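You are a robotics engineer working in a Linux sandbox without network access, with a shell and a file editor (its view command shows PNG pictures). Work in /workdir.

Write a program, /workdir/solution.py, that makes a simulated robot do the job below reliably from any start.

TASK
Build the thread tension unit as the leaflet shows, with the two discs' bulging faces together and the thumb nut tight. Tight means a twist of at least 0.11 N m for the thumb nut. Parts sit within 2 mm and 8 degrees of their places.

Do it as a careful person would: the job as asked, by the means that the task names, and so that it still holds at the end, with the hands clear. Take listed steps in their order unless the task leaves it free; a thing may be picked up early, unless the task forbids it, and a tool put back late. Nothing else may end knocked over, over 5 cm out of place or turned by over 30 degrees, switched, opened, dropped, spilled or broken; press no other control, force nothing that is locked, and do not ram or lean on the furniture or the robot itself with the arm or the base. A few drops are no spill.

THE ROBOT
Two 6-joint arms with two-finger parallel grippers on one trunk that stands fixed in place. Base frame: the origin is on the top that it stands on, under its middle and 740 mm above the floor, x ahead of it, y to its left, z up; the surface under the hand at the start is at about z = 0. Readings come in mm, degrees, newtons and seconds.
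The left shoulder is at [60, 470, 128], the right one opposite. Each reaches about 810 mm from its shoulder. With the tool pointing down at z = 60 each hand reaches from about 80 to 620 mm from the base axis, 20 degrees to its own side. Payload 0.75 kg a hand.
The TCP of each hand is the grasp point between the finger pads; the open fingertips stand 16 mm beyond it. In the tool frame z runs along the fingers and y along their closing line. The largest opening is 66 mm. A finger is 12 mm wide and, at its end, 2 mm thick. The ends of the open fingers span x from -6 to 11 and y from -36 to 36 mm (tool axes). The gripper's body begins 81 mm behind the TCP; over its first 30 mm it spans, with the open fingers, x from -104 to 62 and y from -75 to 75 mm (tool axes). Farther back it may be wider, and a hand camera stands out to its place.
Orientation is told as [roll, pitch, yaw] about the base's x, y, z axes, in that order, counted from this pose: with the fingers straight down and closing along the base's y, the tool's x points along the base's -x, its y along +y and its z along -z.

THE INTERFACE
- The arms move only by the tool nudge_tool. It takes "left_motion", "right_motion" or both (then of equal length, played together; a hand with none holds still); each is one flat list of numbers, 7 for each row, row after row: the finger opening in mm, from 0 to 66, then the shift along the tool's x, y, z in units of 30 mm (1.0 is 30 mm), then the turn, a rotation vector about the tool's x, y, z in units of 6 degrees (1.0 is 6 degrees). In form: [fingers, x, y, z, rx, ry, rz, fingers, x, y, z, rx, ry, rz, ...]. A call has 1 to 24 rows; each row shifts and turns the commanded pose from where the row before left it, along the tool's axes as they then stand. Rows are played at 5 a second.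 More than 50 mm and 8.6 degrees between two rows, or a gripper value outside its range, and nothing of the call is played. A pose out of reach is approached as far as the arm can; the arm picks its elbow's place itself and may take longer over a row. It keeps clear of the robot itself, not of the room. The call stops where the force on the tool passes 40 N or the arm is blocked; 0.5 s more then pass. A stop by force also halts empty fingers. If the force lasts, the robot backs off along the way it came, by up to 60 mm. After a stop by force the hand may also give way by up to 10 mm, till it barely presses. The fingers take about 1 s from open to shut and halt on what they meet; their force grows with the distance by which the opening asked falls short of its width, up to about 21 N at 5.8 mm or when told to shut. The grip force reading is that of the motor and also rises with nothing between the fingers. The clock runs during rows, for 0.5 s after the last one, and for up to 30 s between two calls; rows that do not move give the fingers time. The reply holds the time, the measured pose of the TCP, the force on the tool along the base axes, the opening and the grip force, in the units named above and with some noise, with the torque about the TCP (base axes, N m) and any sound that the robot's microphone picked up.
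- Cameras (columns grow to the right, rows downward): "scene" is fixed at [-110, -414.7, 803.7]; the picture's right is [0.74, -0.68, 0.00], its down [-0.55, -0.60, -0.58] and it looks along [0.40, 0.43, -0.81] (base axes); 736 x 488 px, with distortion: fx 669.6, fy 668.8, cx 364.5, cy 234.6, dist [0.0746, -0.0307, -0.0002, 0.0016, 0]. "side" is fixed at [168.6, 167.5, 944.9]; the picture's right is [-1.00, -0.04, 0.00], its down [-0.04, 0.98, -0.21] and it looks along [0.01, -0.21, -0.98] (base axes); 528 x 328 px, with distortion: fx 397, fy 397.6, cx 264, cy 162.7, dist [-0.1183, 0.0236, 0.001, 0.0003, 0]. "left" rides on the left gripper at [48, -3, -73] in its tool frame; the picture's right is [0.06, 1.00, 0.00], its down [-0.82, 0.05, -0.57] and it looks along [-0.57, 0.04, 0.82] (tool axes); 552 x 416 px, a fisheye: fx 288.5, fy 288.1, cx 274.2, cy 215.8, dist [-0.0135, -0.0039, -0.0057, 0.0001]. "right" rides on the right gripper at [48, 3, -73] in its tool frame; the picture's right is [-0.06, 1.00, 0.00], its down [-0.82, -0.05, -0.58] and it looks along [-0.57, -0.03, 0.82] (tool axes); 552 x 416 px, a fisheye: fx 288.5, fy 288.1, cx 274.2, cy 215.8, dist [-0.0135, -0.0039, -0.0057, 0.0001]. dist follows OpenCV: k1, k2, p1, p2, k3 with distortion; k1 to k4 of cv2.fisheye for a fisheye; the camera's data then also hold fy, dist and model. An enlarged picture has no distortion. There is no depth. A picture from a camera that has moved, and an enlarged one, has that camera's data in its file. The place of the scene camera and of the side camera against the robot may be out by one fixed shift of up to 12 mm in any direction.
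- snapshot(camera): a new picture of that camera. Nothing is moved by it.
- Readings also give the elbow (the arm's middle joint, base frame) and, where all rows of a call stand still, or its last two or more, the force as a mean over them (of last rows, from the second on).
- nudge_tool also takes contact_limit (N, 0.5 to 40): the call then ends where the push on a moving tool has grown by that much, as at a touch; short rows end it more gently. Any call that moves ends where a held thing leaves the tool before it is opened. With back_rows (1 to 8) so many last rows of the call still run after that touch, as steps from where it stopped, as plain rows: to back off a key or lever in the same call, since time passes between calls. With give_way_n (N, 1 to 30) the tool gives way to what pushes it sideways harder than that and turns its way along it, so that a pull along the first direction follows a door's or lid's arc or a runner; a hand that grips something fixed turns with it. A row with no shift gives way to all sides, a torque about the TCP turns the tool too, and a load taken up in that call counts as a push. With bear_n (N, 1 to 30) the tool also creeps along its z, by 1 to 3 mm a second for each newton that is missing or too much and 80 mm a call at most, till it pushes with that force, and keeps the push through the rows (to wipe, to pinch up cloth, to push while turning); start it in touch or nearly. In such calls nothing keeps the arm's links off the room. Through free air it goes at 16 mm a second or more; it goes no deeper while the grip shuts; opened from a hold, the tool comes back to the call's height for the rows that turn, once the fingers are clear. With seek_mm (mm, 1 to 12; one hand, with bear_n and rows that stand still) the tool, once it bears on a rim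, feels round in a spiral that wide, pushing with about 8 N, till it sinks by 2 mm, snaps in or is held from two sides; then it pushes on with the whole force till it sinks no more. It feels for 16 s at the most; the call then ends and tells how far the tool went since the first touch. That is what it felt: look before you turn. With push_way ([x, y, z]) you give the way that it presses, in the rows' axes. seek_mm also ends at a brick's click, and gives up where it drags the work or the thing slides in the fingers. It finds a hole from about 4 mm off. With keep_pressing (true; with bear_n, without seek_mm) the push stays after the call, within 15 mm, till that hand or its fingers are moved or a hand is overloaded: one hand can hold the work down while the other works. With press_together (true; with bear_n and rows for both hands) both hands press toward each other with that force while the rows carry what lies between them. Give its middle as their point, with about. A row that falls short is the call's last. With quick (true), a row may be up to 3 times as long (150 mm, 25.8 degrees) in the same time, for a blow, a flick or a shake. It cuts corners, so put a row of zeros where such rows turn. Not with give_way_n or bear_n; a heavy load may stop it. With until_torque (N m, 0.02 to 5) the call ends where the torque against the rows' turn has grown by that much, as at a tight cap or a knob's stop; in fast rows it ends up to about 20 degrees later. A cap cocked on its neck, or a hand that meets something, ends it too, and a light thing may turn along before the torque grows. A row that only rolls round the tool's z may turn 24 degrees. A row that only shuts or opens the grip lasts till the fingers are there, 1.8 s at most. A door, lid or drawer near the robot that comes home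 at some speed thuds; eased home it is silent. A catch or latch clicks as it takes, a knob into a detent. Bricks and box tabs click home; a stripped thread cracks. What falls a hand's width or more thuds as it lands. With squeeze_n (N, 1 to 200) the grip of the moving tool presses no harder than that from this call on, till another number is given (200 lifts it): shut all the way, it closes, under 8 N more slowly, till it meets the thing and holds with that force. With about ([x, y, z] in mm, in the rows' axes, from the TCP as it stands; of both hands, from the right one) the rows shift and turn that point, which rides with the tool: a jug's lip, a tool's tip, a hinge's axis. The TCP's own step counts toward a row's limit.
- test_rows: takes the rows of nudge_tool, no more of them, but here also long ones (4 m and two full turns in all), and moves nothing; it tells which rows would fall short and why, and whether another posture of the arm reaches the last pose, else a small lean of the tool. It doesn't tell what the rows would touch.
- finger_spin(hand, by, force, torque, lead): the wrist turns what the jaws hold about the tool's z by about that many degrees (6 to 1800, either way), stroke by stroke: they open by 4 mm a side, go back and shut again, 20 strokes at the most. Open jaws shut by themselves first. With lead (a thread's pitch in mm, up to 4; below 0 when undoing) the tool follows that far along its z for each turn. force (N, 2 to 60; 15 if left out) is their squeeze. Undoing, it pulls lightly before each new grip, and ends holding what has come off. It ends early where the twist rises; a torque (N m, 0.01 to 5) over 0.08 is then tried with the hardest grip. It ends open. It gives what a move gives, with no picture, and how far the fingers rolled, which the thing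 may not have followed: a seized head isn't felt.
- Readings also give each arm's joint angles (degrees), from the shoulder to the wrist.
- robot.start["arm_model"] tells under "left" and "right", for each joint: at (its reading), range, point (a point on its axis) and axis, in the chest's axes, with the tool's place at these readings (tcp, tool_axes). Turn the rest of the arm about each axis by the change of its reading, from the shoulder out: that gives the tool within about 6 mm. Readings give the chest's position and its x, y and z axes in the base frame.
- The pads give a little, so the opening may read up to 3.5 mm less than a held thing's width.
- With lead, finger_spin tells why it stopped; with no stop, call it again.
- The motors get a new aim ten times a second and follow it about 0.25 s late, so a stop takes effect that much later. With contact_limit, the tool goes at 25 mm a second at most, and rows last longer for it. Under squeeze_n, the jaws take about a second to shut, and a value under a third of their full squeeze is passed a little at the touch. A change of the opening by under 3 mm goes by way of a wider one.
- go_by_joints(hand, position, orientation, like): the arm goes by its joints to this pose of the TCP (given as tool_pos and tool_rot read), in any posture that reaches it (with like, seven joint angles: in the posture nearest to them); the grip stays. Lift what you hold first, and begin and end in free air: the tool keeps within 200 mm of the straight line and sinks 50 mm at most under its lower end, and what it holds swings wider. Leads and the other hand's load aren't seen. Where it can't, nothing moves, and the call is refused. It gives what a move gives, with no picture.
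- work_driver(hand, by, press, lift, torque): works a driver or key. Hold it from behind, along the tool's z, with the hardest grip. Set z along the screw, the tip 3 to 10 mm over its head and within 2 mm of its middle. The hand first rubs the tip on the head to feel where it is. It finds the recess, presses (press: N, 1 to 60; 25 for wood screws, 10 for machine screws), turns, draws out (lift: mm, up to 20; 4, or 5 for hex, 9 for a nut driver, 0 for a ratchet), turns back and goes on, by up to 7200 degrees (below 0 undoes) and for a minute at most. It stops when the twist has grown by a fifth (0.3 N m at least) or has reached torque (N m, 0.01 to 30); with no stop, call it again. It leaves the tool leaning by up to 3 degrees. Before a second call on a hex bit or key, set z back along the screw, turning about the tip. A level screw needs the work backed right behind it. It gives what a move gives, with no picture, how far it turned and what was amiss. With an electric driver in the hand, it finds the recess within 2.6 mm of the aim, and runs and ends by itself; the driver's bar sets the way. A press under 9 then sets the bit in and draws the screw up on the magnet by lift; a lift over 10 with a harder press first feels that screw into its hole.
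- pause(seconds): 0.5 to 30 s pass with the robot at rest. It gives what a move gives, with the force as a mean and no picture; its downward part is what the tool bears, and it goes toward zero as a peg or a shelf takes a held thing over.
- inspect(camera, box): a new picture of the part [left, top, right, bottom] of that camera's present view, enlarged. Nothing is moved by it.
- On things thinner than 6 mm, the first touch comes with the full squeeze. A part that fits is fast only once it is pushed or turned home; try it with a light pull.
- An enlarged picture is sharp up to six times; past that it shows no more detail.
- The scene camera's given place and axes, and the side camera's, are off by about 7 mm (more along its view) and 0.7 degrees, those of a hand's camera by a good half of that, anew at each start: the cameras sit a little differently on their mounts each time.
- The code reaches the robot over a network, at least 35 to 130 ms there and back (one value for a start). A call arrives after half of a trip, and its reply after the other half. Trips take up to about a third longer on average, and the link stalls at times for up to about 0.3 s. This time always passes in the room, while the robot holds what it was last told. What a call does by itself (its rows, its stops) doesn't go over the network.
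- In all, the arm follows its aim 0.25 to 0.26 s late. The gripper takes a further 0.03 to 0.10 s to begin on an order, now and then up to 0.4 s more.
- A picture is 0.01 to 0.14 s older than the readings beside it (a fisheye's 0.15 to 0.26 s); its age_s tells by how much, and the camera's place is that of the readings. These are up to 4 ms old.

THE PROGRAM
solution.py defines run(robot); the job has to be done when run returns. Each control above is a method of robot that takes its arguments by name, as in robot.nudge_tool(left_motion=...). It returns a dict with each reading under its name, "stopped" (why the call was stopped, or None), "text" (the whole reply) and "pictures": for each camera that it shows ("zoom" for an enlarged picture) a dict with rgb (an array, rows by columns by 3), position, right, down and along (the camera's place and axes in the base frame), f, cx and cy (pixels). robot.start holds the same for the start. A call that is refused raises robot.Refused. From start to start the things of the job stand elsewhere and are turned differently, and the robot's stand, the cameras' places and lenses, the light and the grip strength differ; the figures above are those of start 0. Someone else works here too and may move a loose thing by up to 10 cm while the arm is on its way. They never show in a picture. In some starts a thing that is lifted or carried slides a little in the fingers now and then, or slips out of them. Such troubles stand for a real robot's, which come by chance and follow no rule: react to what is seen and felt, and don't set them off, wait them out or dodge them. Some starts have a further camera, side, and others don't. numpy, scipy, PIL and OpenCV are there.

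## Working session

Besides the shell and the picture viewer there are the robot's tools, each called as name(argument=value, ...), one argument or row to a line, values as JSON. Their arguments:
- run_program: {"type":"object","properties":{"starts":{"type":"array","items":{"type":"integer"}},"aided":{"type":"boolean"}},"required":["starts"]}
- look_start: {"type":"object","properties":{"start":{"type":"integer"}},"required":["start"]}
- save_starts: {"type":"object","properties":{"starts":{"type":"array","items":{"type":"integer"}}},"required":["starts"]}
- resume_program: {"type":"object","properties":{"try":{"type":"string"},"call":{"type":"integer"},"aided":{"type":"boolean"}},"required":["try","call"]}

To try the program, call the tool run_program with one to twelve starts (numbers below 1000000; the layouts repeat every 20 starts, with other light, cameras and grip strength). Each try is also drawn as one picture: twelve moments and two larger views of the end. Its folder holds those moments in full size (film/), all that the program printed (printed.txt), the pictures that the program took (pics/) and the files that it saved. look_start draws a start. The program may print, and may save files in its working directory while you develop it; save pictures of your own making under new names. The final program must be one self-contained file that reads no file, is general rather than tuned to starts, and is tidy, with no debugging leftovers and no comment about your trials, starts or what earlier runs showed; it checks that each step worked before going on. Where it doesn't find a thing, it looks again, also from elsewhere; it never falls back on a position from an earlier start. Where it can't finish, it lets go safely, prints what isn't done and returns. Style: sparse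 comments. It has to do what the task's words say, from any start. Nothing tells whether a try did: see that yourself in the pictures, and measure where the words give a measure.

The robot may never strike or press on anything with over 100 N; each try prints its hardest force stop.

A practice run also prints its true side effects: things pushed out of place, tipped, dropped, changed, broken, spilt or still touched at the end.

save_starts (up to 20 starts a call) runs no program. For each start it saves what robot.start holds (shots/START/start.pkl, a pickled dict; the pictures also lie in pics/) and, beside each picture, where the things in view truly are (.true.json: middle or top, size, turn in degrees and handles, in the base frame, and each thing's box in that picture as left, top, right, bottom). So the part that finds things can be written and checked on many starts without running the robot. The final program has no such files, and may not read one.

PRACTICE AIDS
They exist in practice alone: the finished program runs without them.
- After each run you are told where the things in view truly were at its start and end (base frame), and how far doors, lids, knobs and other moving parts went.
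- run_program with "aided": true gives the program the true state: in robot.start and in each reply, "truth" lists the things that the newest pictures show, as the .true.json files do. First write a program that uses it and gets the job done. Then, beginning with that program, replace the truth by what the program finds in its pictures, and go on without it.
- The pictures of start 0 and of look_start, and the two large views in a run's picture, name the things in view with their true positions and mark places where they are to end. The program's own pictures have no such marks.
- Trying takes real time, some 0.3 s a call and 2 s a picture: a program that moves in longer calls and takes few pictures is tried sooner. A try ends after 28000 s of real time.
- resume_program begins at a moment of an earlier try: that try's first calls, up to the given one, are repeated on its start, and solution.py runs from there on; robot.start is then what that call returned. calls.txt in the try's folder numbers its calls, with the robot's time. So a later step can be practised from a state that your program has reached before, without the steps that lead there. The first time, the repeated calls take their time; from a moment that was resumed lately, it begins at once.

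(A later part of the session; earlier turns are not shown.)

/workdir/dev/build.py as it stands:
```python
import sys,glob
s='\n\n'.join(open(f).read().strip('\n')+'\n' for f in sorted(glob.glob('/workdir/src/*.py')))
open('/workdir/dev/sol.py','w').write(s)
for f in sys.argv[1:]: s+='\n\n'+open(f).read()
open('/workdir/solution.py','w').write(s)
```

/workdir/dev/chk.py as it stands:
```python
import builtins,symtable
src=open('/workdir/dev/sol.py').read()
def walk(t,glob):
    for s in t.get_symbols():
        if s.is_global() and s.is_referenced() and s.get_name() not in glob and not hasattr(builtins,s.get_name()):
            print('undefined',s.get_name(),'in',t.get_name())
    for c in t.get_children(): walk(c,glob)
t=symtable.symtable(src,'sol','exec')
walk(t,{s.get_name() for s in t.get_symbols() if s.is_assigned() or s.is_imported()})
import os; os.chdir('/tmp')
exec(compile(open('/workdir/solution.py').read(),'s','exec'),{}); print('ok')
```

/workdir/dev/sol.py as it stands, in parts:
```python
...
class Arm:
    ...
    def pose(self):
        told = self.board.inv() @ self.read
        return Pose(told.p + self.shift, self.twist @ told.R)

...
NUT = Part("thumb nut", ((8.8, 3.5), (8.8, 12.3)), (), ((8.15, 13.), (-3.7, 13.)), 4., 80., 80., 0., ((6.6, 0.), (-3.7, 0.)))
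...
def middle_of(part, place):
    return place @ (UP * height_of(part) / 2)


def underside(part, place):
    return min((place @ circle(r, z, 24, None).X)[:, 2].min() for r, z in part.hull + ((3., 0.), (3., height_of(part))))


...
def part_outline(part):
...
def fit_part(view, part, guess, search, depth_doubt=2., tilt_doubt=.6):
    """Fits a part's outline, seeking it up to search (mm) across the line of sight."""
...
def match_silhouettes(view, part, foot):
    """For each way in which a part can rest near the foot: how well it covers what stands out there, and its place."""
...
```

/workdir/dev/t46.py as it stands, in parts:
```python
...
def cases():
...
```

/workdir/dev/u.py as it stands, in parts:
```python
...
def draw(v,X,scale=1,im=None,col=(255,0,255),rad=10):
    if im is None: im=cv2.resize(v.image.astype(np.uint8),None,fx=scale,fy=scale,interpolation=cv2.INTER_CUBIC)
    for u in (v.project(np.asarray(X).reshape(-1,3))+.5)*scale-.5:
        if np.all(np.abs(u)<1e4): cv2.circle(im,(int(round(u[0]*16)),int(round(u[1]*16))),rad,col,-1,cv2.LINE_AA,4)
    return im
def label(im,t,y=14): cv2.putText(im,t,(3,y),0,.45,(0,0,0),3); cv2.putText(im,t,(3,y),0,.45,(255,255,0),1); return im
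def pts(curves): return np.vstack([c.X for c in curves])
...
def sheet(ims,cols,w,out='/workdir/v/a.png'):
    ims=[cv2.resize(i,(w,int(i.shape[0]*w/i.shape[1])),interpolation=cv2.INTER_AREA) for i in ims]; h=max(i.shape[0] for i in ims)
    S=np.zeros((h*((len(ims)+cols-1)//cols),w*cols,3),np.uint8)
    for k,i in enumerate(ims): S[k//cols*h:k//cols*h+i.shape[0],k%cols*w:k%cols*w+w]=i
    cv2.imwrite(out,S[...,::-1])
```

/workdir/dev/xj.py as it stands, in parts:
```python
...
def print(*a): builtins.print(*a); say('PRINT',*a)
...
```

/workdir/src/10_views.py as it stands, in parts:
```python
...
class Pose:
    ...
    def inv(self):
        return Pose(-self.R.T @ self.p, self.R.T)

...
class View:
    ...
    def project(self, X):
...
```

```bash
cd /workdir && cat src/60_job.py; cat dev/xdrop.py; cat dev/t46.py
```

```text
# ---------------------------------------------------------------- the workplace

class Workplace:
    """Knows where things are, and leads the hands among them."""

    def __init__(self, robot):
        self.robot = robot
        self.arms = [Arm(robot, side) for side in ("left", "right")]
        self.board, self.faults, self.holder = None, Faults(), Pose()
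        self.loose, self.places, self.sightings = list(PARTS), {}, {}
        self.refuted, self.failed_grips = [], []

    def park(self, arm):
        if not arm.parked:
            shoulder = arm.kinematics.shoulder
            home = arm.board.inv() @ Pose([shoulder[0] + 270, shoulder[1], 250.], attitude(0))
            arm.move(route(arm, arm.pose, home))
            arm.parked = True

    def call_in(self, arm):
        for other in self.arms:
            if other is not arm:
                self.park(other)
        if not arm.calibrated:
            self.calibrate(arm)

    def clearance(self, pose, opening, without=None):
        X = pose @ hand_points(opening)
        base = self.faults.set_right(self.board) @ X
        gaps = [gap_to_upright(base, *upright) for upright in UPRIGHTS]
        gaps += [gap_to_leaflet(X), gap_to_holder(X, self.holder) + 4, (X[:, 2] - support_at(X))[-BODY_POINTS:]]
        gaps += [gap_to_board(X) + 3] * bool(support_at(pose @ TIPS) == 0)
        gaps += [gap_to_upright(X, *place.p[:2], radius_of(part), place.p[2] + height_of(part) + 5) + 6
                 for part, place in self.places.items() if part is not without]
        gaps += [gap_to_upright(X, *peg, 5, PEG_TOP) + 6 for peg in PEGS if norm(peg - (pose @ TIPS)[:2]) > 16]
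        return min(gap.min() for gap in gaps)

    def rate(self, arm, pose, opening, part=None):
        """A score for the room and the reach that a hand has at a pose and on its way down to it."""
        spare = min(arm.spare_reach(raised(pose)), arm.spare_reach(pose))
        if spare < 8:
            return -np.inf
        room = min(self.clearance(p, opening, part) for p in (pose, pose.moved(UP * 25), raised(pose)))
        if room < 2 or not (arm.reaches(pose) and arm.reaches(raised(pose))):
            return -np.inf
        failures = sum(norm(p.p - pose.p) < 30 and norm(turn_of(p.R @ pose.R.T)) < 20 for p in self.failed_grips)
        return 3 * min(room, 10) + min(room, 22) + .3 * min(spare, 30) - 15 * failures

    def best_attitude(self, arm, tips, lean, opening, part=None):
        best, bearing = (-np.inf, None), arm.bearing(tips)
        for roll in sorted(wrapped(np.arange(0, 360, 15) - bearing), key=abs):
            if best[0] < BEST_RATE - abs(roll) / 25:
                R = attitude(bearing + roll, lean)
                score = self.rate(arm, tool_with(TIPS, tips, R), opening, part) - abs(roll) / 25
                best = max(best, (score, R), key=first)
        return best

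    def plan(self, part, tips):
        """The arm and attitude for a pick, and whether that arm can go on to the stud with it."""
        options = []
        for lean in (0, 10, 18, 26, -12, -22, 35, -32):
            for arm in self.arms if abs(lean) < 30 or not options else ():
                score, R = self.best_attitude(arm, tips, lean, opening_for(part), part)
                if R is not None:
                    at_stud = tool_with(TIPS, self.holder.p, attitude(arm.bearing(self.holder.p), lean))
                    spare = arm.spare_reach(raised(at_stud))
                    onward = spare > 8 and (part is not NUT or lean == 0)
                    score += .4 * min(spare, 32) if onward else -100
                    options.append((score - .55 * abs(lean), arm, R, onward))
        if not options:
            raise Trouble("no hand can get at the " + part.name)
        return max(options, key=first)[1:]

    def sight(self, arm):
        """Corrects the hand's pose by what its camera shows of the board."""
        view, model, best = arm.picture(), board_outline(self.holder), None
        for doubt, reaches in (((2., .5), (12,)), ((6., 1.5), (36, 22, 12)), ((15., 2.5), (60, 40, 25, 12))):
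            fit = fit_pose([view], model, Pose(), np.repeat(doubt, 3), reaches + (6, 4, 2), arm.pose.p)
            if best is None or not arm.calibrated or fit.count > 1.25 * best.count + 8:
                best = fit
        if best.count >= 25:
            arm.correct(best.pose.inv() @ arm.pose)
        if best.count >= 45:
            arm.remember_error(best.sd * (1 if best.count > 55 and best.sd[:3].max() < 1.3 else 2.5))
        return best

    def visit(self, arm, pose, opening=None):
        """Brings a hand to a pose from wherever it is, and finds where it has truly got to."""
        self.call_in(arm)
        arm.expect_error(pose)
        arm.land(arm.within_reach(pose), opening, via=route(arm, arm.pose, pose), learn=1.)
        self.sight(arm)

    def sight_holder(self, arm, views, doubt, reaches):
        """Measures the holder against the hand. It stands level on the mat, so the rest is the hand's error."""
        fit = fit_pose(views, block_outline, self.holder, [doubt, doubt, 1.5, .2, .2, doubt], reaches)
        if fit.count < 35 or fit.sd[:2].max() > 1.:
            return False
        self.holder = level(fit.pose)
        arm.correct(self.holder @ fit.pose.inv() @ arm.pose)
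        return True

    def calibrate(self, arm):
        """Finds where the hand truly is, and where its fingertips are before its camera."""
        side, measured = np.sign(arm.kinematics.shoulder[1]), False
        for x, y, z in ((-20, 150, 140), (-20, 80, 150), (30, 190, 140), (-40, 230, 140), (0, 120, 170)):
            tips = np.array([x, side * y, z], float)
            pose = tool_with(TIPS, tips, attitude(arm.bearing(tips)))
            if not arm.reaches(pose):
                continue
            arm.expect_error(pose)
            arm.move(route(arm, arm.pose, pose), opening=45)
            arm.set_fingers(45)
            if not measured:
                fit = find_fingertips(arm.close_up().seen_from(arm.camera), arm.opening)
                measured = fit.share > .55
                if measured:
                    arm.camera = arm.camera.moved(TIPS - fit.pose.p)
            fit = self.sight(arm)
            if measured and fit.count > 80 and fit.sd[:3].max() < 2.5:
                arm.calibrated = True
                return
        raise Trouble("the %s hand could not find its bearings" % arm.side)

    def lookouts(self):
        """Cameras with their views of the work: the fixed ones first, then the hands' from many places."""
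        for arm in self.arms:
            self.park(arm)
        placed = False
        for camera in ("scene", "side"):
            if camera in self.robot.start["pictures"]:
                view = View(self.robot.snapshot(camera=camera)["pictures"][camera])
                fit = find_board(view)
                if fit.count < 100 or fit.sd[:2].max() > 8:
                    continue
                if not placed and (self.board is None or norm((fit.pose.p - self.board.p)[:2]) > 40):
                    self.board, self.faults = level(fit.pose), Faults()
                    for arm in self.arms:
                        arm.board, arm.faults, arm.calibrated = self.board, self.faults, False
                placed = True
                yield camera, view.seen_from(fit.pose.inv() @ view.pose)
        if self.board is None:
            return
        for tips in LOOKOUTS:
            options = [(*self.best_attitude(arm, tips, lean, 66), arm) for arm in self.arms for lean in (0, 15)]
            _, R, arm = max(options, key=first)
            if R is not None:
                self.visit(arm, tool_with(TIPS, tips, R))
                yield arm.side, arm.picture()

    def enlarged(self, camera, view, box):
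        return View(self.robot.inspect(camera=camera, box=box)["pictures"]["zoom"], view).seen_from(view.pose)

    def locate_holder(self, camera, view):
        guess = find_holder(view)
        if guess is None:
            return False
        near = self.enlarged(camera, view, box_around(view, guess.p + UP * 25, 90))
        guesses = [guess @ Pose(shift, turn(UP * yaw)) for shift in grid([-8, 8], [-8, 8], [0]) for yaw in (0, 90)]
        fits = [fit_pose([near], holder_outline, g, [8, 8, .5, .1, .1, 8], (30, 20, 12, 6, 4, 2)) for g in guesses]
        fit = max(fits, key=lambda f: f.share + .05 * (norm(f.pose.p - self.holder.p) < 5))
        if fit.share > .35:
            self.holder = level(fit.pose)
        return fit.share > .35

    def survey(self, wanted):
        """Looks from one place after another till the holder and the wanted parts are surely found."""
        found, chosen, holder_found = [], {}, False
        for camera, view in self.lookouts():
            holder_found = holder_found or self.locate_holder(camera, view)
            if wanted:
                area = search_area()
                area = area[norm(area - view.pose.p) < (330 if view.lens == "fisheye" else np.inf)]
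                for box in tiles(view, area):
                    tile = self.enlarged(camera, view, box)
                    found += find_parts(tile, area_of(tile, area), self.holder)
                chosen = allot(self.loose, found, self.refuted)
                self.sightings.update(chosen)
                self.places.update({part: Pose(sighting.place) for part, sighting in chosen.items()})
            if holder_found and all(part in chosen and chosen[part].score > .6 for part in wanted):
                return
        if not holder_found:
            raise Trouble("the holder is not to be seen")
def run(robot):
    S=Spy(robot); J=Job(S); rng=np.random.default_rng(int(abs(robot.start['left_tool_pos'][0])*1000))
    try:
        J.survey(J.loose); out=[]
        for part in PARTS:
            try:
                CTX['part']=part.name
                if part not in J.places: continue
                arm,R,onward=J.plan(part,J.places[part].p+UP*part.grip)
                J.recognise(arm,J.hover(arm,part,R),part)
                if lies(J.places[part]): continue
                J.grasp(arm,part,J.places[part].p+UP*(part.grip+.6),R)
                mode=rng.integers(3)
                if mode==0: pass
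                elif mode==1: arm.move([arm.pose.moved(UP*35)])
                else: arm.move([arm.within_reach(raised(arm.pose).moved((J.holder.p-arm.pose.p)*(1,1,0)*rng.uniform(.1,.6)))])
                p0=J.board@(arm.pose@J.held.p)
                arm.play([arm.aim.moved(UP*15)],arm.opening+6); arm.play([],rest=8); J.carrier=None
                arm.picture(); T=true_of(NAMES[part]); T=min(T,key=lambda t:norm(np.array(t[0][:2])-p0[:2])) if T else None
                out.append('%s h%d: %s'%(part.name,p0[2],T and 'd%d z%d t%d'%(norm(np.array(T[0][:2])-p0[:2]),T[0][2],T[2])))
                arm.slide(raised(arm.pose),step=12.)
            except Trouble as t: out.append('%s %s'%(part.name,t)); J.recover(part)
        builtins.print('; '.join(out)); CTX['part']='after'; J.survey([DIAL])
    except Exception: builtins.print(traceback.format_exc()[-500:])
    finally: pickle.dump(LOG,open('log.pkl','wb'))
from u import *
from multiprocessing import Pool
P={p.name:p for p in PARTS}
def cases():
    C=[]
    for s in (22,24,26,35,36):
        for k,e in enumerate(logs('036_start%d'%s)):
            if 'true' in e:
                name=e['part']; T=e['true'][0]
                if name=='spring': T=[t for t in e['true']][-1]
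                C.append((s,k,e['v'],name,Pose(*e['guess']),T[2]))
    for r in glob.glob('/workdir/runs/03[78]*'):
        for k,e in enumerate(logs(r.split('/')[-1])):
            if e.get('step')=='hover' and e.get('kind')=='near' and e['part'] in ('spring cup','dial','thumb nut','spring') and e.get('fits') and e['fits'][0]['share']>.5:
                f=e['fits'][0]; g=Pose(*f['pose']); C.append((int(r[-3:]),k,e['v'].seen_from(Pose(*f['cam'])),e['part'],g,100*lies(g)))
    return C
def one(c):
    s,k,v,name,g,t=c; part=P[name]; foot=middle_of(part,g)*(1,1,0); foot[2]=underside(part,g)
    p=place_of_fallen(v,part,foot); tl=tilt_of(p.R[:,2]); ok=abs(tl-t)<25; f=fit_part(v,part,p,1.5,3.,5. if lies(p) else .6)
    im=draw(v,p@pts(part_outline(part)(p.inv()@v.pose.p,v)),1,rad=12)
    u=v.project(middle_of(part,p)).astype(int); u=np.clip(u,130,v.size-130); im=im[u[1]-130:u[1]+130,u[0]-130:u[0]+130].copy()
    return (name,round(t/90)),'%d #%d %s t%d: got %d sh %.2f'%(s,k,name,t,tl,f.share),label(im,'%d #%d t%d got %d'%(s,k,t,tl),250),ok,f.share
if __name__=='__main__':
    C=cases(); R=sorted(Pool(2).map(one,C),key=lambda r:r[0])
    for r in R:
        if not r[3]: print(r[1])
    for k in sorted({r[0] for r in R}): x=[r for r in R if r[0]==k]; print(k,sum(r[3] for r in x),len(x),'min share %.2f'%min([r[4] for r in x if r[3]]+[1]))
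    sheet([r[2] for r in R if not r[3]][:18],9,170)
```

View /workdir/v/a.png

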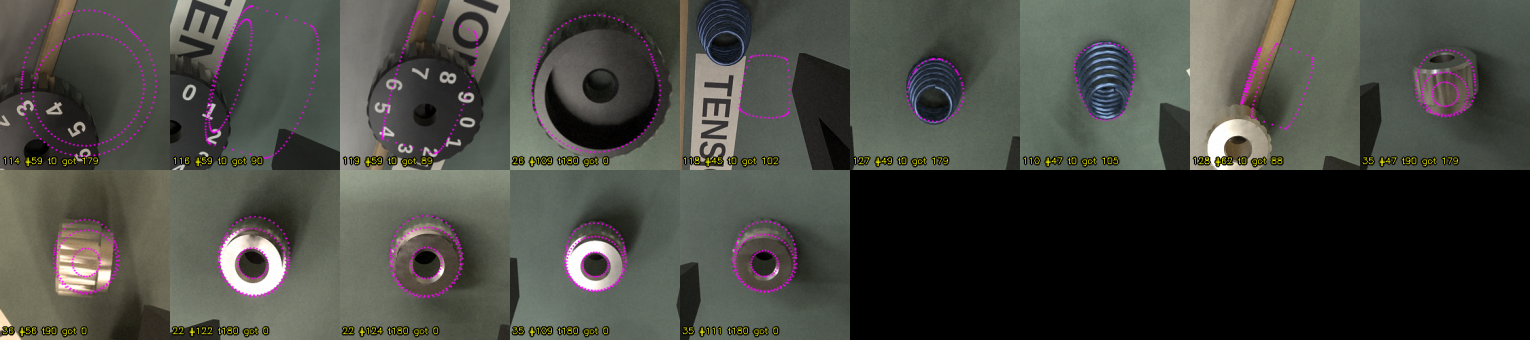

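```bash
cd /workdir && cat dev/u.py dev/xj.py dev/xf.py
```

```text
import sys,pickle,json,glob,os; sys.path.insert(0,'/workdir/dev')
os.environ['OMP_NUM_THREADS']='1'
from sol import *
from v0 import save
np.set_printoptions(precision=2, suppress=True, linewidth=200)
def start(s): return pickle.load(open(f'/workdir/shots/{s}/start.pkl','rb'))
def truth(s): return json.load(open(f'/workdir/shots/{s}/pics/000_scene.true.json'))['things']
def rd(r,h):
    a=r[h+'_tool_rot']; return Pose(r[h+'_tool_pos'],turn(UP*a[2])@turn(EY*a[1])@turn(EX*a[0])@TOOL_DOWN)
def draw(v,X,scale=1,im=None,col=(255,0,255),rad=10):
    if im is None: im=cv2.resize(v.image.astype(np.uint8),None,fx=scale,fy=scale,interpolation=cv2.INTER_CUBIC)
    for u in (v.project(np.asarray(X).reshape(-1,3))+.5)*scale-.5:
        if np.all(np.abs(u)<1e4): cv2.circle(im,(int(round(u[0]*16)),int(round(u[1]*16))),rad,col,-1,cv2.LINE_AA,4)
    return im
def label(im,t,y=14): cv2.putText(im,t,(3,y),0,.45,(0,0,0),3); cv2.putText(im,t,(3,y),0,.45,(255,255,0),1); return im
def pts(curves): return np.vstack([c.X for c in curves])
def logs(run):
    L=pickle.load(open(glob.glob(f'/workdir/runs/{run}/log.pkl')[0],'rb'))
    for e in L:
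        if 'view' in e:
            v=View.__new__(View); v.__dict__.update(e['view']); v.image=(cv2.imdecode(v.image,1) if v.image.ndim<3 else v.image).astype(np.float32); v.pose=Pose(*v.pose); e['v']=v
        for k in ('pose','read','camera','holder','board'):
            if k in e: e[k]=Pose(*e[k])
    return L
def sheet(ims,cols,w,out='/workdir/v/a.png'):
    ims=[cv2.resize(i,(w,int(i.shape[0]*w/i.shape[1])),interpolation=cv2.INTER_AREA) for i in ims]; h=max(i.shape[0] for i in ims)
    S=np.zeros((h*((len(ims)+cols-1)//cols),w*cols,3),np.uint8)
    for k,i in enumerate(ims): S[k//cols*h:k//cols*h+i.shape[0],k%cols*w:k%cols*w+w]=i
    cv2.imwrite(out,S[...,::-1])
import pickle, time, builtins, traceback
np.set_printoptions(precision=2, suppress=True, linewidth=200)
LOG=[]; CTX={'part':'','step':''}
TRACE=open('trace.txt','w')
def say(*a): builtins.print(*a,file=TRACE); TRACE.flush()
def print(*a): builtins.print(*a); say('PRINT',*a)
NAMES={LOWER_DISC:'tension disc',UPPER_DISC:'tension disc',CUP:'spring cup',SPRING:'beehive spring',WASHER:'stop washer',DIAL:'numbered dial',NUT:'thumb nut'}
def pk(P): return (P.p.copy(),P.R.copy())
def keep(v,**kw):
    w=copy.copy(v); w.image=cv2.imencode('.png',v.image.astype(np.uint8))[1]; w.pose=pk(v.pose); v.index=len(LOG)
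    LOG.append(dict(view=w.__dict__,call=JOB.robot.n,**CTX,**kw)); return v
class Spy:
    def __init__(s,robot): s.robot=robot; s.start=robot.start; s.Refused=robot.Refused; s.t=0; s.truth=robot.start.get('truth'); s.n=0
    def __getattr__(s,name):
        def call(**kw):
            r=getattr(s.robot,name)(**kw); s.n+=1; s.t=r.get('t',s.t); s.last=r
            if r.get('truth'): s.truth=r['truth']
            if r.get('stopped'): say('    STOP',name,r['stopped'][:110])
            for l in r.get('text','').split('\n'):
                if name=='nudge_tool' and l.strip() and not l.startswith(('t:','left','right','chest','truth','stopped')) and not r.get('stopped'): say('    TEXT',l[:200])
            for k in r:
                if 'sound' in k and r[k]: say('    SOUND',r[k])
            return r
        return call
def wrap(cls,name,after=None,step=False):
    f=getattr(cls,name)
    def g(*a,**k):
        old=CTX['step']
        if step: CTX['step']=name; say('  >',name,'call',JOB.robot.n,'t %.0f'%JOB.robot.t)
        try: r=f(*a,**k)
        finally: CTX['step']=old
        if after: after(r,*a,**k)
        return r
    setattr(cls,name,g)
def true_of(name):
    T=JOB.robot.truth or []
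    if isinstance(T,dict): T=T.get('things',[])
    return [(t.get('centre'),t.get('yaw'),t.get('tilt')) for t in T if name in t['name']]
def armpic(kind): return lambda v,A: keep(v,kind=kind,side=A.side,pose=pk(A.pose),read=pk(A.read),camera=pk(A.camera),op=A.opening,truth=A.robot.truth,holder=pk(JOB.holder),board=pk(A.board),t=A.robot.t)
wrap(Arm,'picture',armpic('wide')); wrap(Arm,'close_up',armpic('near'))
wrap(Workplace,'enlarged',lambda v,J,cam,*a: keep(v,kind='tile',side=cam,truth=J.robot.truth,holder=pk(J.holder),board=pk(J.board)))
wrap(Arm,'land',lambda r,A,*a,**k: say('    land',r))
wrap(Arm,'dip',lambda r,A,d: say('    dip %.1f tips'%d,A.pose@TIPS-JOB.holder.p))
wrap(Arm,'slide',lambda r,A,p,**k: say('    slide miss',A.pose.p-p.p,'op',A.opening))
wrap(Workplace,'sight',lambda f,J,A,*a: say('    sight %.2f n%d'%(f.share,f.count),'shift',A.shift,turn_of(A.twist),'sd',f.sd))
wrap(Workplace,'sight_holder',lambda ok,J,A,*a: say('    holder',ok,J.holder.p[:2],'%.1f'%heading(J.holder.R[:,0]),'z %.2f'%A.shift[2],turn_of(A.twist)))
wrap(Workplace,'plan',lambda r,J,part,tips: CTX['step']!='set_down' and say('   plan',r[0].side,'roll %.0f lean %.0f'%(wrapped(heading(-r[1][:,0])-r[0].bearing(tips)),lean_of(Pose(R=r[1]))),r[2],'room %.0f'%J.clearance(tool_with(TIPS,tips,r[1]),opening_for(part),part)))
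wrap(Workplace,'survey',lambda r,J,*a: say('   found',J.holder.p[:2],{p.name:(np.round(s.place).tolist(),round(float(s.score),2)) for p,s in J.sightings.items()}),step=True)
wrap(Workplace,'calibrate',step=True)
for n in ('hover','recognise','grasp','stand_up','align','thread','look_again','set_down','screw_on','recover','leave'): wrap(Job,n,step=True)
wrap(Job,'is_seated',lambda r,*a: say('   seated',r),step=True)
wrap(Job,'spin',lambda r,J,A,w: say('   spin free',r,'wrist %.0f'%A.wrist))
wrap(Job,'wrench',lambda r,J,A,t: say('   wrench',t,r))
def held_truth(r,J,v,part,s):
    P=J.carrier.pose@J.held; c=J.board@middle_of(part,P); T=true_of(NAMES[part]); T=min(T,key=lambda t:norm(np.array(t[0])-c)) if T else None
    say('    held',J.held.p-TIPS,'axis',J.held.R[:2,2],'true',T,'holder',true_of('holder'),'off',J.off_stud())
wrap(Job,'see_held',held_truth)
wrap(Job,'see_nut',lambda r,J,A,n: say('   nut',r,'true',true_of('thumb nut'),'holder',true_of('holder')))
_fp=fit_part
def fit_part(view,part,guess,search,*a,**k):
    f=_fp(view,part,guess,search,*a,**k)
    if sys._getframe(1).f_code.co_name in ('find_parts','hole_share') or (sys._getframe(1).f_code.co_name=='fit_tilted' and search>1): return f
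    say('    fit#%d %s %.2f'%(view.index,CTX['step'],f.share),'at',f.pose.p-JOB.holder.p,'d',f.pose.p-guess.p,'tilt %.1f'%tilt_of(f.pose.R[:,2]))
    if hasattr(view,'index'): LOG[view.index].setdefault('fits',[]).append(dict(name=part.name,guess=pk(guess),search=search,pose=pk(f.pose),share=f.share,cam=pk(view.pose))); return f
import sys
_ff=find_fingertips
def find_fingertips(v,op):
    f=_ff(v,op); say('    tips',f.pose.p,'%.2f'%f.share); return f
_m=Job.mount
def mount(J,part):
    CTX['part']=part.name; say('==',part.name,'t',J.robot.t,'call',J.robot.n,'at',J.places.get(part,Pose()).p); return _m(J,part)
Job.mount=mount
_init=Job.__init__
def init(J,robot):
    global JOB
    JOB=J; _init(J,robot)
Job.__init__=init
_run=run
def run(robot):
    t0=time.time()
    try: _run(Spy(robot))
    except Exception: say(traceback.format_exc()); builtins.print(traceback.format_exc()[-400:])
    finally:
        pickle.dump(LOG,open('log.pkl','wb')); print('left',len(JOB.loose),'pics',len(LOG),'t %.0f'%JOB.robot.t,'real %.0f'%(time.time()-t0))
def true_foot(J,part):
    T=true_of(NAMES[part]); p=J.places[part].p if part in J.places else J.sightings[part].place
    c,_,tilt=min(T,key=lambda t:norm((J.board.inv()@np.array(t[0])-p)[:2])); return J.board.inv()@np.array(c),tilt
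def looks(J,part,n=2):
    CTX['step']='data'
    for k in range(n):
        arm,R,_=J.plan(part,J.places[part].p*(1,1,0)+UP*15)
        R=turn(UP*(k*70))@R
        if not J.rate(arm,tool_with(TIPS,J.places[part].p*(1,1,0)+UP*30,R),40,part)>-1e9: continue
        v=J.hover(arm,part,R); LOG[v.index]['true']=true_of(NAMES[part]); LOG[v.index]['guess']=pk(J.places[part])
    CTX['step']=''; return arm,v
def tip_over(J,part):
    """turn away from upright"""
    place=J.places[part]; h=height_of(part)
    M=Pose(UP*h,FLIPPED); fake=place@M
    arm,R,last,turned=J.turning_grip(part,fake)
    view=J.hover(arm,part,R); fit=fit_part(view,part,place,12,2.,5.); J.settle(arm,view,part,fit)
    J.grasp(arm,part,turning_tips(part,J.places[part],R),R)
    J.set_down(part,last); return turned
def all_tiles(J):
    CTX['part']='after'
    for cam,view in J.lookouts():
        if cam not in ('scene','side'): break
        for box in tiles(view,search_area()): J.enlarged(cam,view,box)
        if cam=='side' or 'side' not in J.robot.start['pictures']: break
def run(robot):
    S=Spy(robot); J=Job(S); out=[]
    try:
        J.survey(J.loose)
        for stage in range(2):
            for part in (CUP,SPRING,DIAL,NUT):
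                CTX['part']=part.name; say('=====',part.name,stage)
                try:
                    if stage==0:
                        arm,R,onward=J.plan(part,J.places[part].p+UP*part.grip)
                        J.recognise(arm,J.hover(arm,part,R),part)
                    t=tip_over(J,part); c,tilt=true_foot(J,part)
                    out.append('%s %d t%d d%d'%(part.name[-6:],t,tilt,norm((c-middle_of(part,J.places[part]))[:2])))
                    J.places[part]=resting(part,c*(1,1,0)+UP*MAT_Z,J.places[part].R)
                    looks(J,part)
                except Trouble as e:
                    out.append(part.name+' '+str(e)[-40:]); P=J.places.get(part)
                    if J.carrier: J.let_go(50,30)
                    for a in J.arms:
                        if not a.parked: a.slide(raised(a.pose),step=12.)
            all_tiles(J)
    except Exception as e: out.append(repr(e)[:150]); say(traceback.format_exc())
    finally: pickle.dump(LOG,open('log.pkl','wb')); builtins.print('; '.join(out))
```

```bash
cd /workdir/dev && cat > t47.py <<'E'
from t46 import *
C=[c for c in cases() if c[3]=='thumb nut' and c[5]>45]
ims=[]
for s,k,v,name,g,t in C:
    foot=middle_of(NUT,g)*(1,1,0); foot[2]=underside(NUT,g)
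    M=list(match_silhouettes(v,NUT,foot)); txt=''
    best=max(range(2,len(M)),key=lambda i:M[i][0])
    F=[fit_part(v,NUT,M[i][1],2,1.,.6 if i<2 else 4) for i in (0,1,best)]
    print(s,k,t,['%.2f/%.2f'%(M[i][0],f.share) for i,f in zip((0,1,best),F)])
    p=F[1 if t>150 else 2].pose
    im=draw(v,p@pts(part_outline(NUT)(p.inv()@v.pose.p,v)),2,rad=14)
    u=(2*v.project(middle_of(NUT,p))).astype(int); im=im[max(u[1]-150,0):u[1]+150,max(u[0]-150,0):u[0]+150].copy()
    ims.append(label(im,'%d #%d'%(s,k)))
sheet(ims,5,300)
E
python3 t47.py; grep -n "def edge" -A32 ../src/10_views.py
```

```text
22 58 90 ['0.65/0.37', '0.65/0.29', '0.66/0.78']
22 122 180 ['0.67/0.57', '0.69/0.35', '0.71/0.34']
22 124 180 ['0.74/0.59', '0.75/0.39', '0.77/0.43']
24 48 90 ['0.72/0.28', '0.73/0.39', '0.75/0.36']
24 50 90 ['0.69/0.37', '0.71/0.35', '0.75/0.38']
26 58 90 ['0.67/0.30', '0.68/0.36', '0.78/0.43']
26 60 90 ['0.61/0.34', '0.62/0.40', '0.66/0.37']
35 45 90 ['0.68/0.40', '0.69/0.37', '0.77/0.46']
35 47 90 ['0.63/0.27', '0.65/0.40', '0.68/0.31']
35 109 180 ['0.75/0.46', '0.76/0.28', '0.76/0.36']
35 111 180 ['0.76/0.55', '0.76/0.39', '0.79/0.45']
36 56 90 ['0.76/0.39', '0.73/0.46', '0.73/0.43']
36 120 90 ['0.77/0.34', '0.77/0.42', '0.78/0.47']
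36 122 90 ['0.78/0.39', '0.81/0.37', '0.89/0.79']
216:def edge(test=None, innermost=False):
217-    """A finder of the strongest near edge, or the first from inside, whose two sides pass the test."""
218-    def finder(view, uv, n, reach):
219-        s, colours = profiles(view.image, uv, n, reach + 4, 2)
220-        G = 2 * norm(gaussian_filter1d(colours, 2, axis=1, order=1))
221-        s, a, b, c = s[8:-8], G[:, 7:-9], G[:, 8:-8], G[:, 9:-7]
222-        score = np.sqrt(b) * ((b > a) & (b >= c) & (b > 1.5)) * np.exp(-.5 * (s / (.6 * reach)) ** 2)
223-        if innermost:
224-            clear = (score > 0) & (b > .22 * b.max(1, keepdims=True) + 1)
225-            score = score * (clear & (clear.cumsum(1) == 1))
226-        if test is not None:
227-            smooth = gaussian_filter1d(colours, 1.5, axis=1)
228-            score = score * test(view, smooth[:, 2:-14], smooth[:, 14:-2])
229-        i, k = np.arange(len(uv)), score.argmax(1)
230-        a, b, c = a[i, k], b[i, k], c[i, k]
231-        return s[k] + .25 * (a - c) / np.minimum(a - 2 * b + c, -1e-6), score[i, k] > 0
232-    return finder
233-
234-
235-def leaves_mat(view, inner, outer):
236-    d, tint = view.off_mat(inner), chroma(outer) - view.mat
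237-    wood = (tint[..., 0] > .12) & (tint[..., 1] < -.08) & (outer[..., 0] > .7 * inner[..., 0])
238-    return (d < .1) & (norm(tint) > d + .04) & (wood | (outer[..., 0] > inner[..., 0] + 8)) & (inner[..., 1] > 40)
239-
240-
241-def leaves_block(view, inner, outer):
242-    c = chroma(inner) - view.mat
243-    return (view.off_mat(outer) < .09) & (c[..., 1] > .12) & (c[..., 1] - c[..., 0] > .03)
244-
245-
246-def leaves_finger(view, inner, outer):
247-    return (outer.sum(-1) > 1.5 * inner.sum(-1)) & (inner.max(-1) < 100)
248-
```

View /workdir/v/a.png

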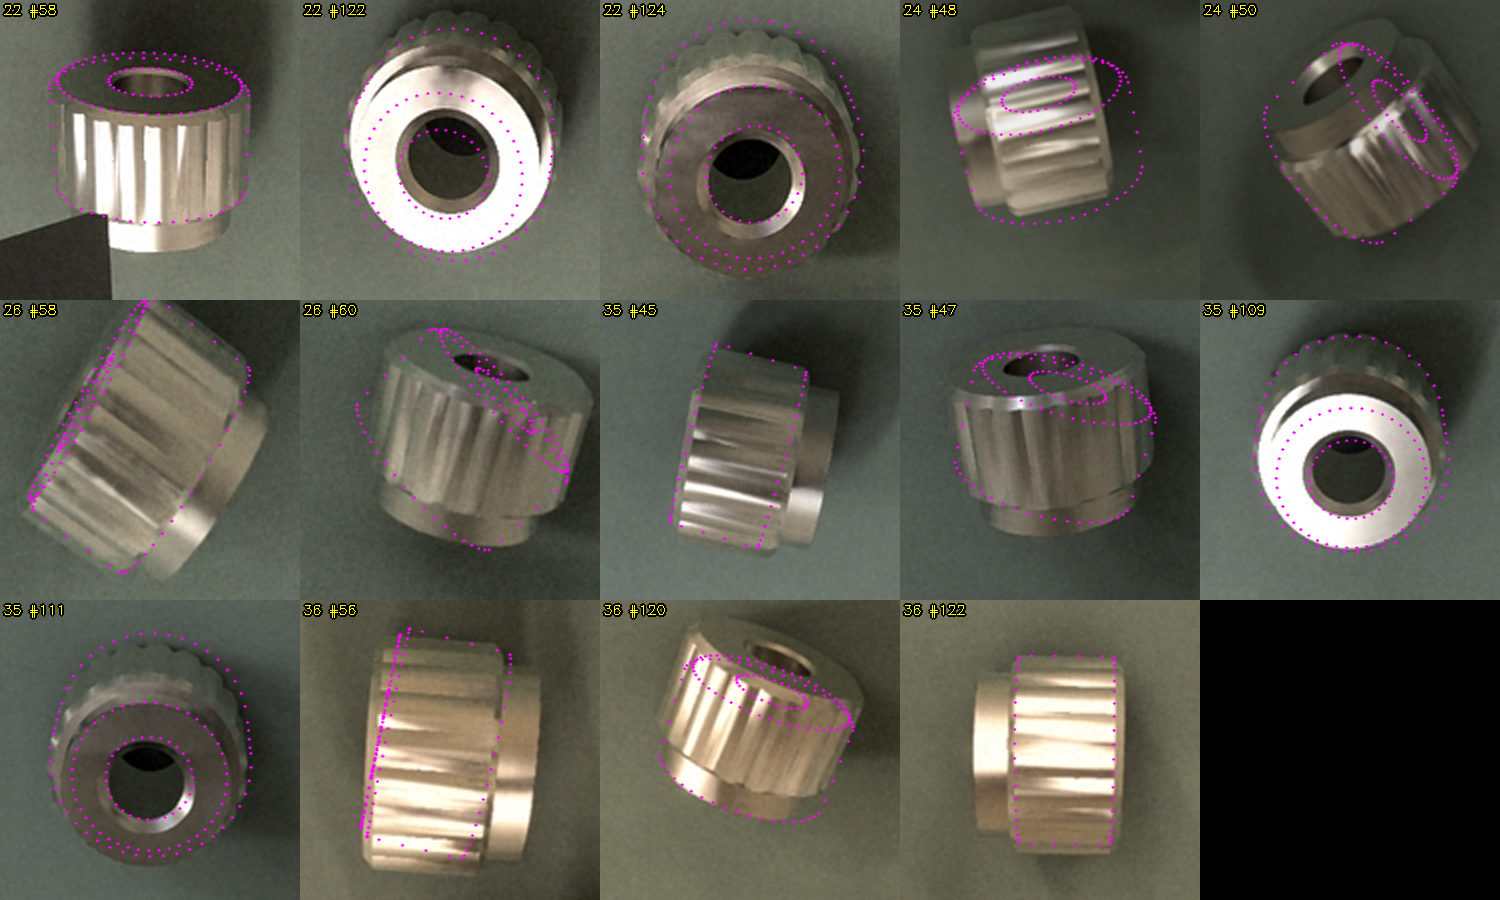

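```bash
cd /workdir && python3 dev/build.py dev/xj.py && python3 dev/chk.py
```

```text
ok
```

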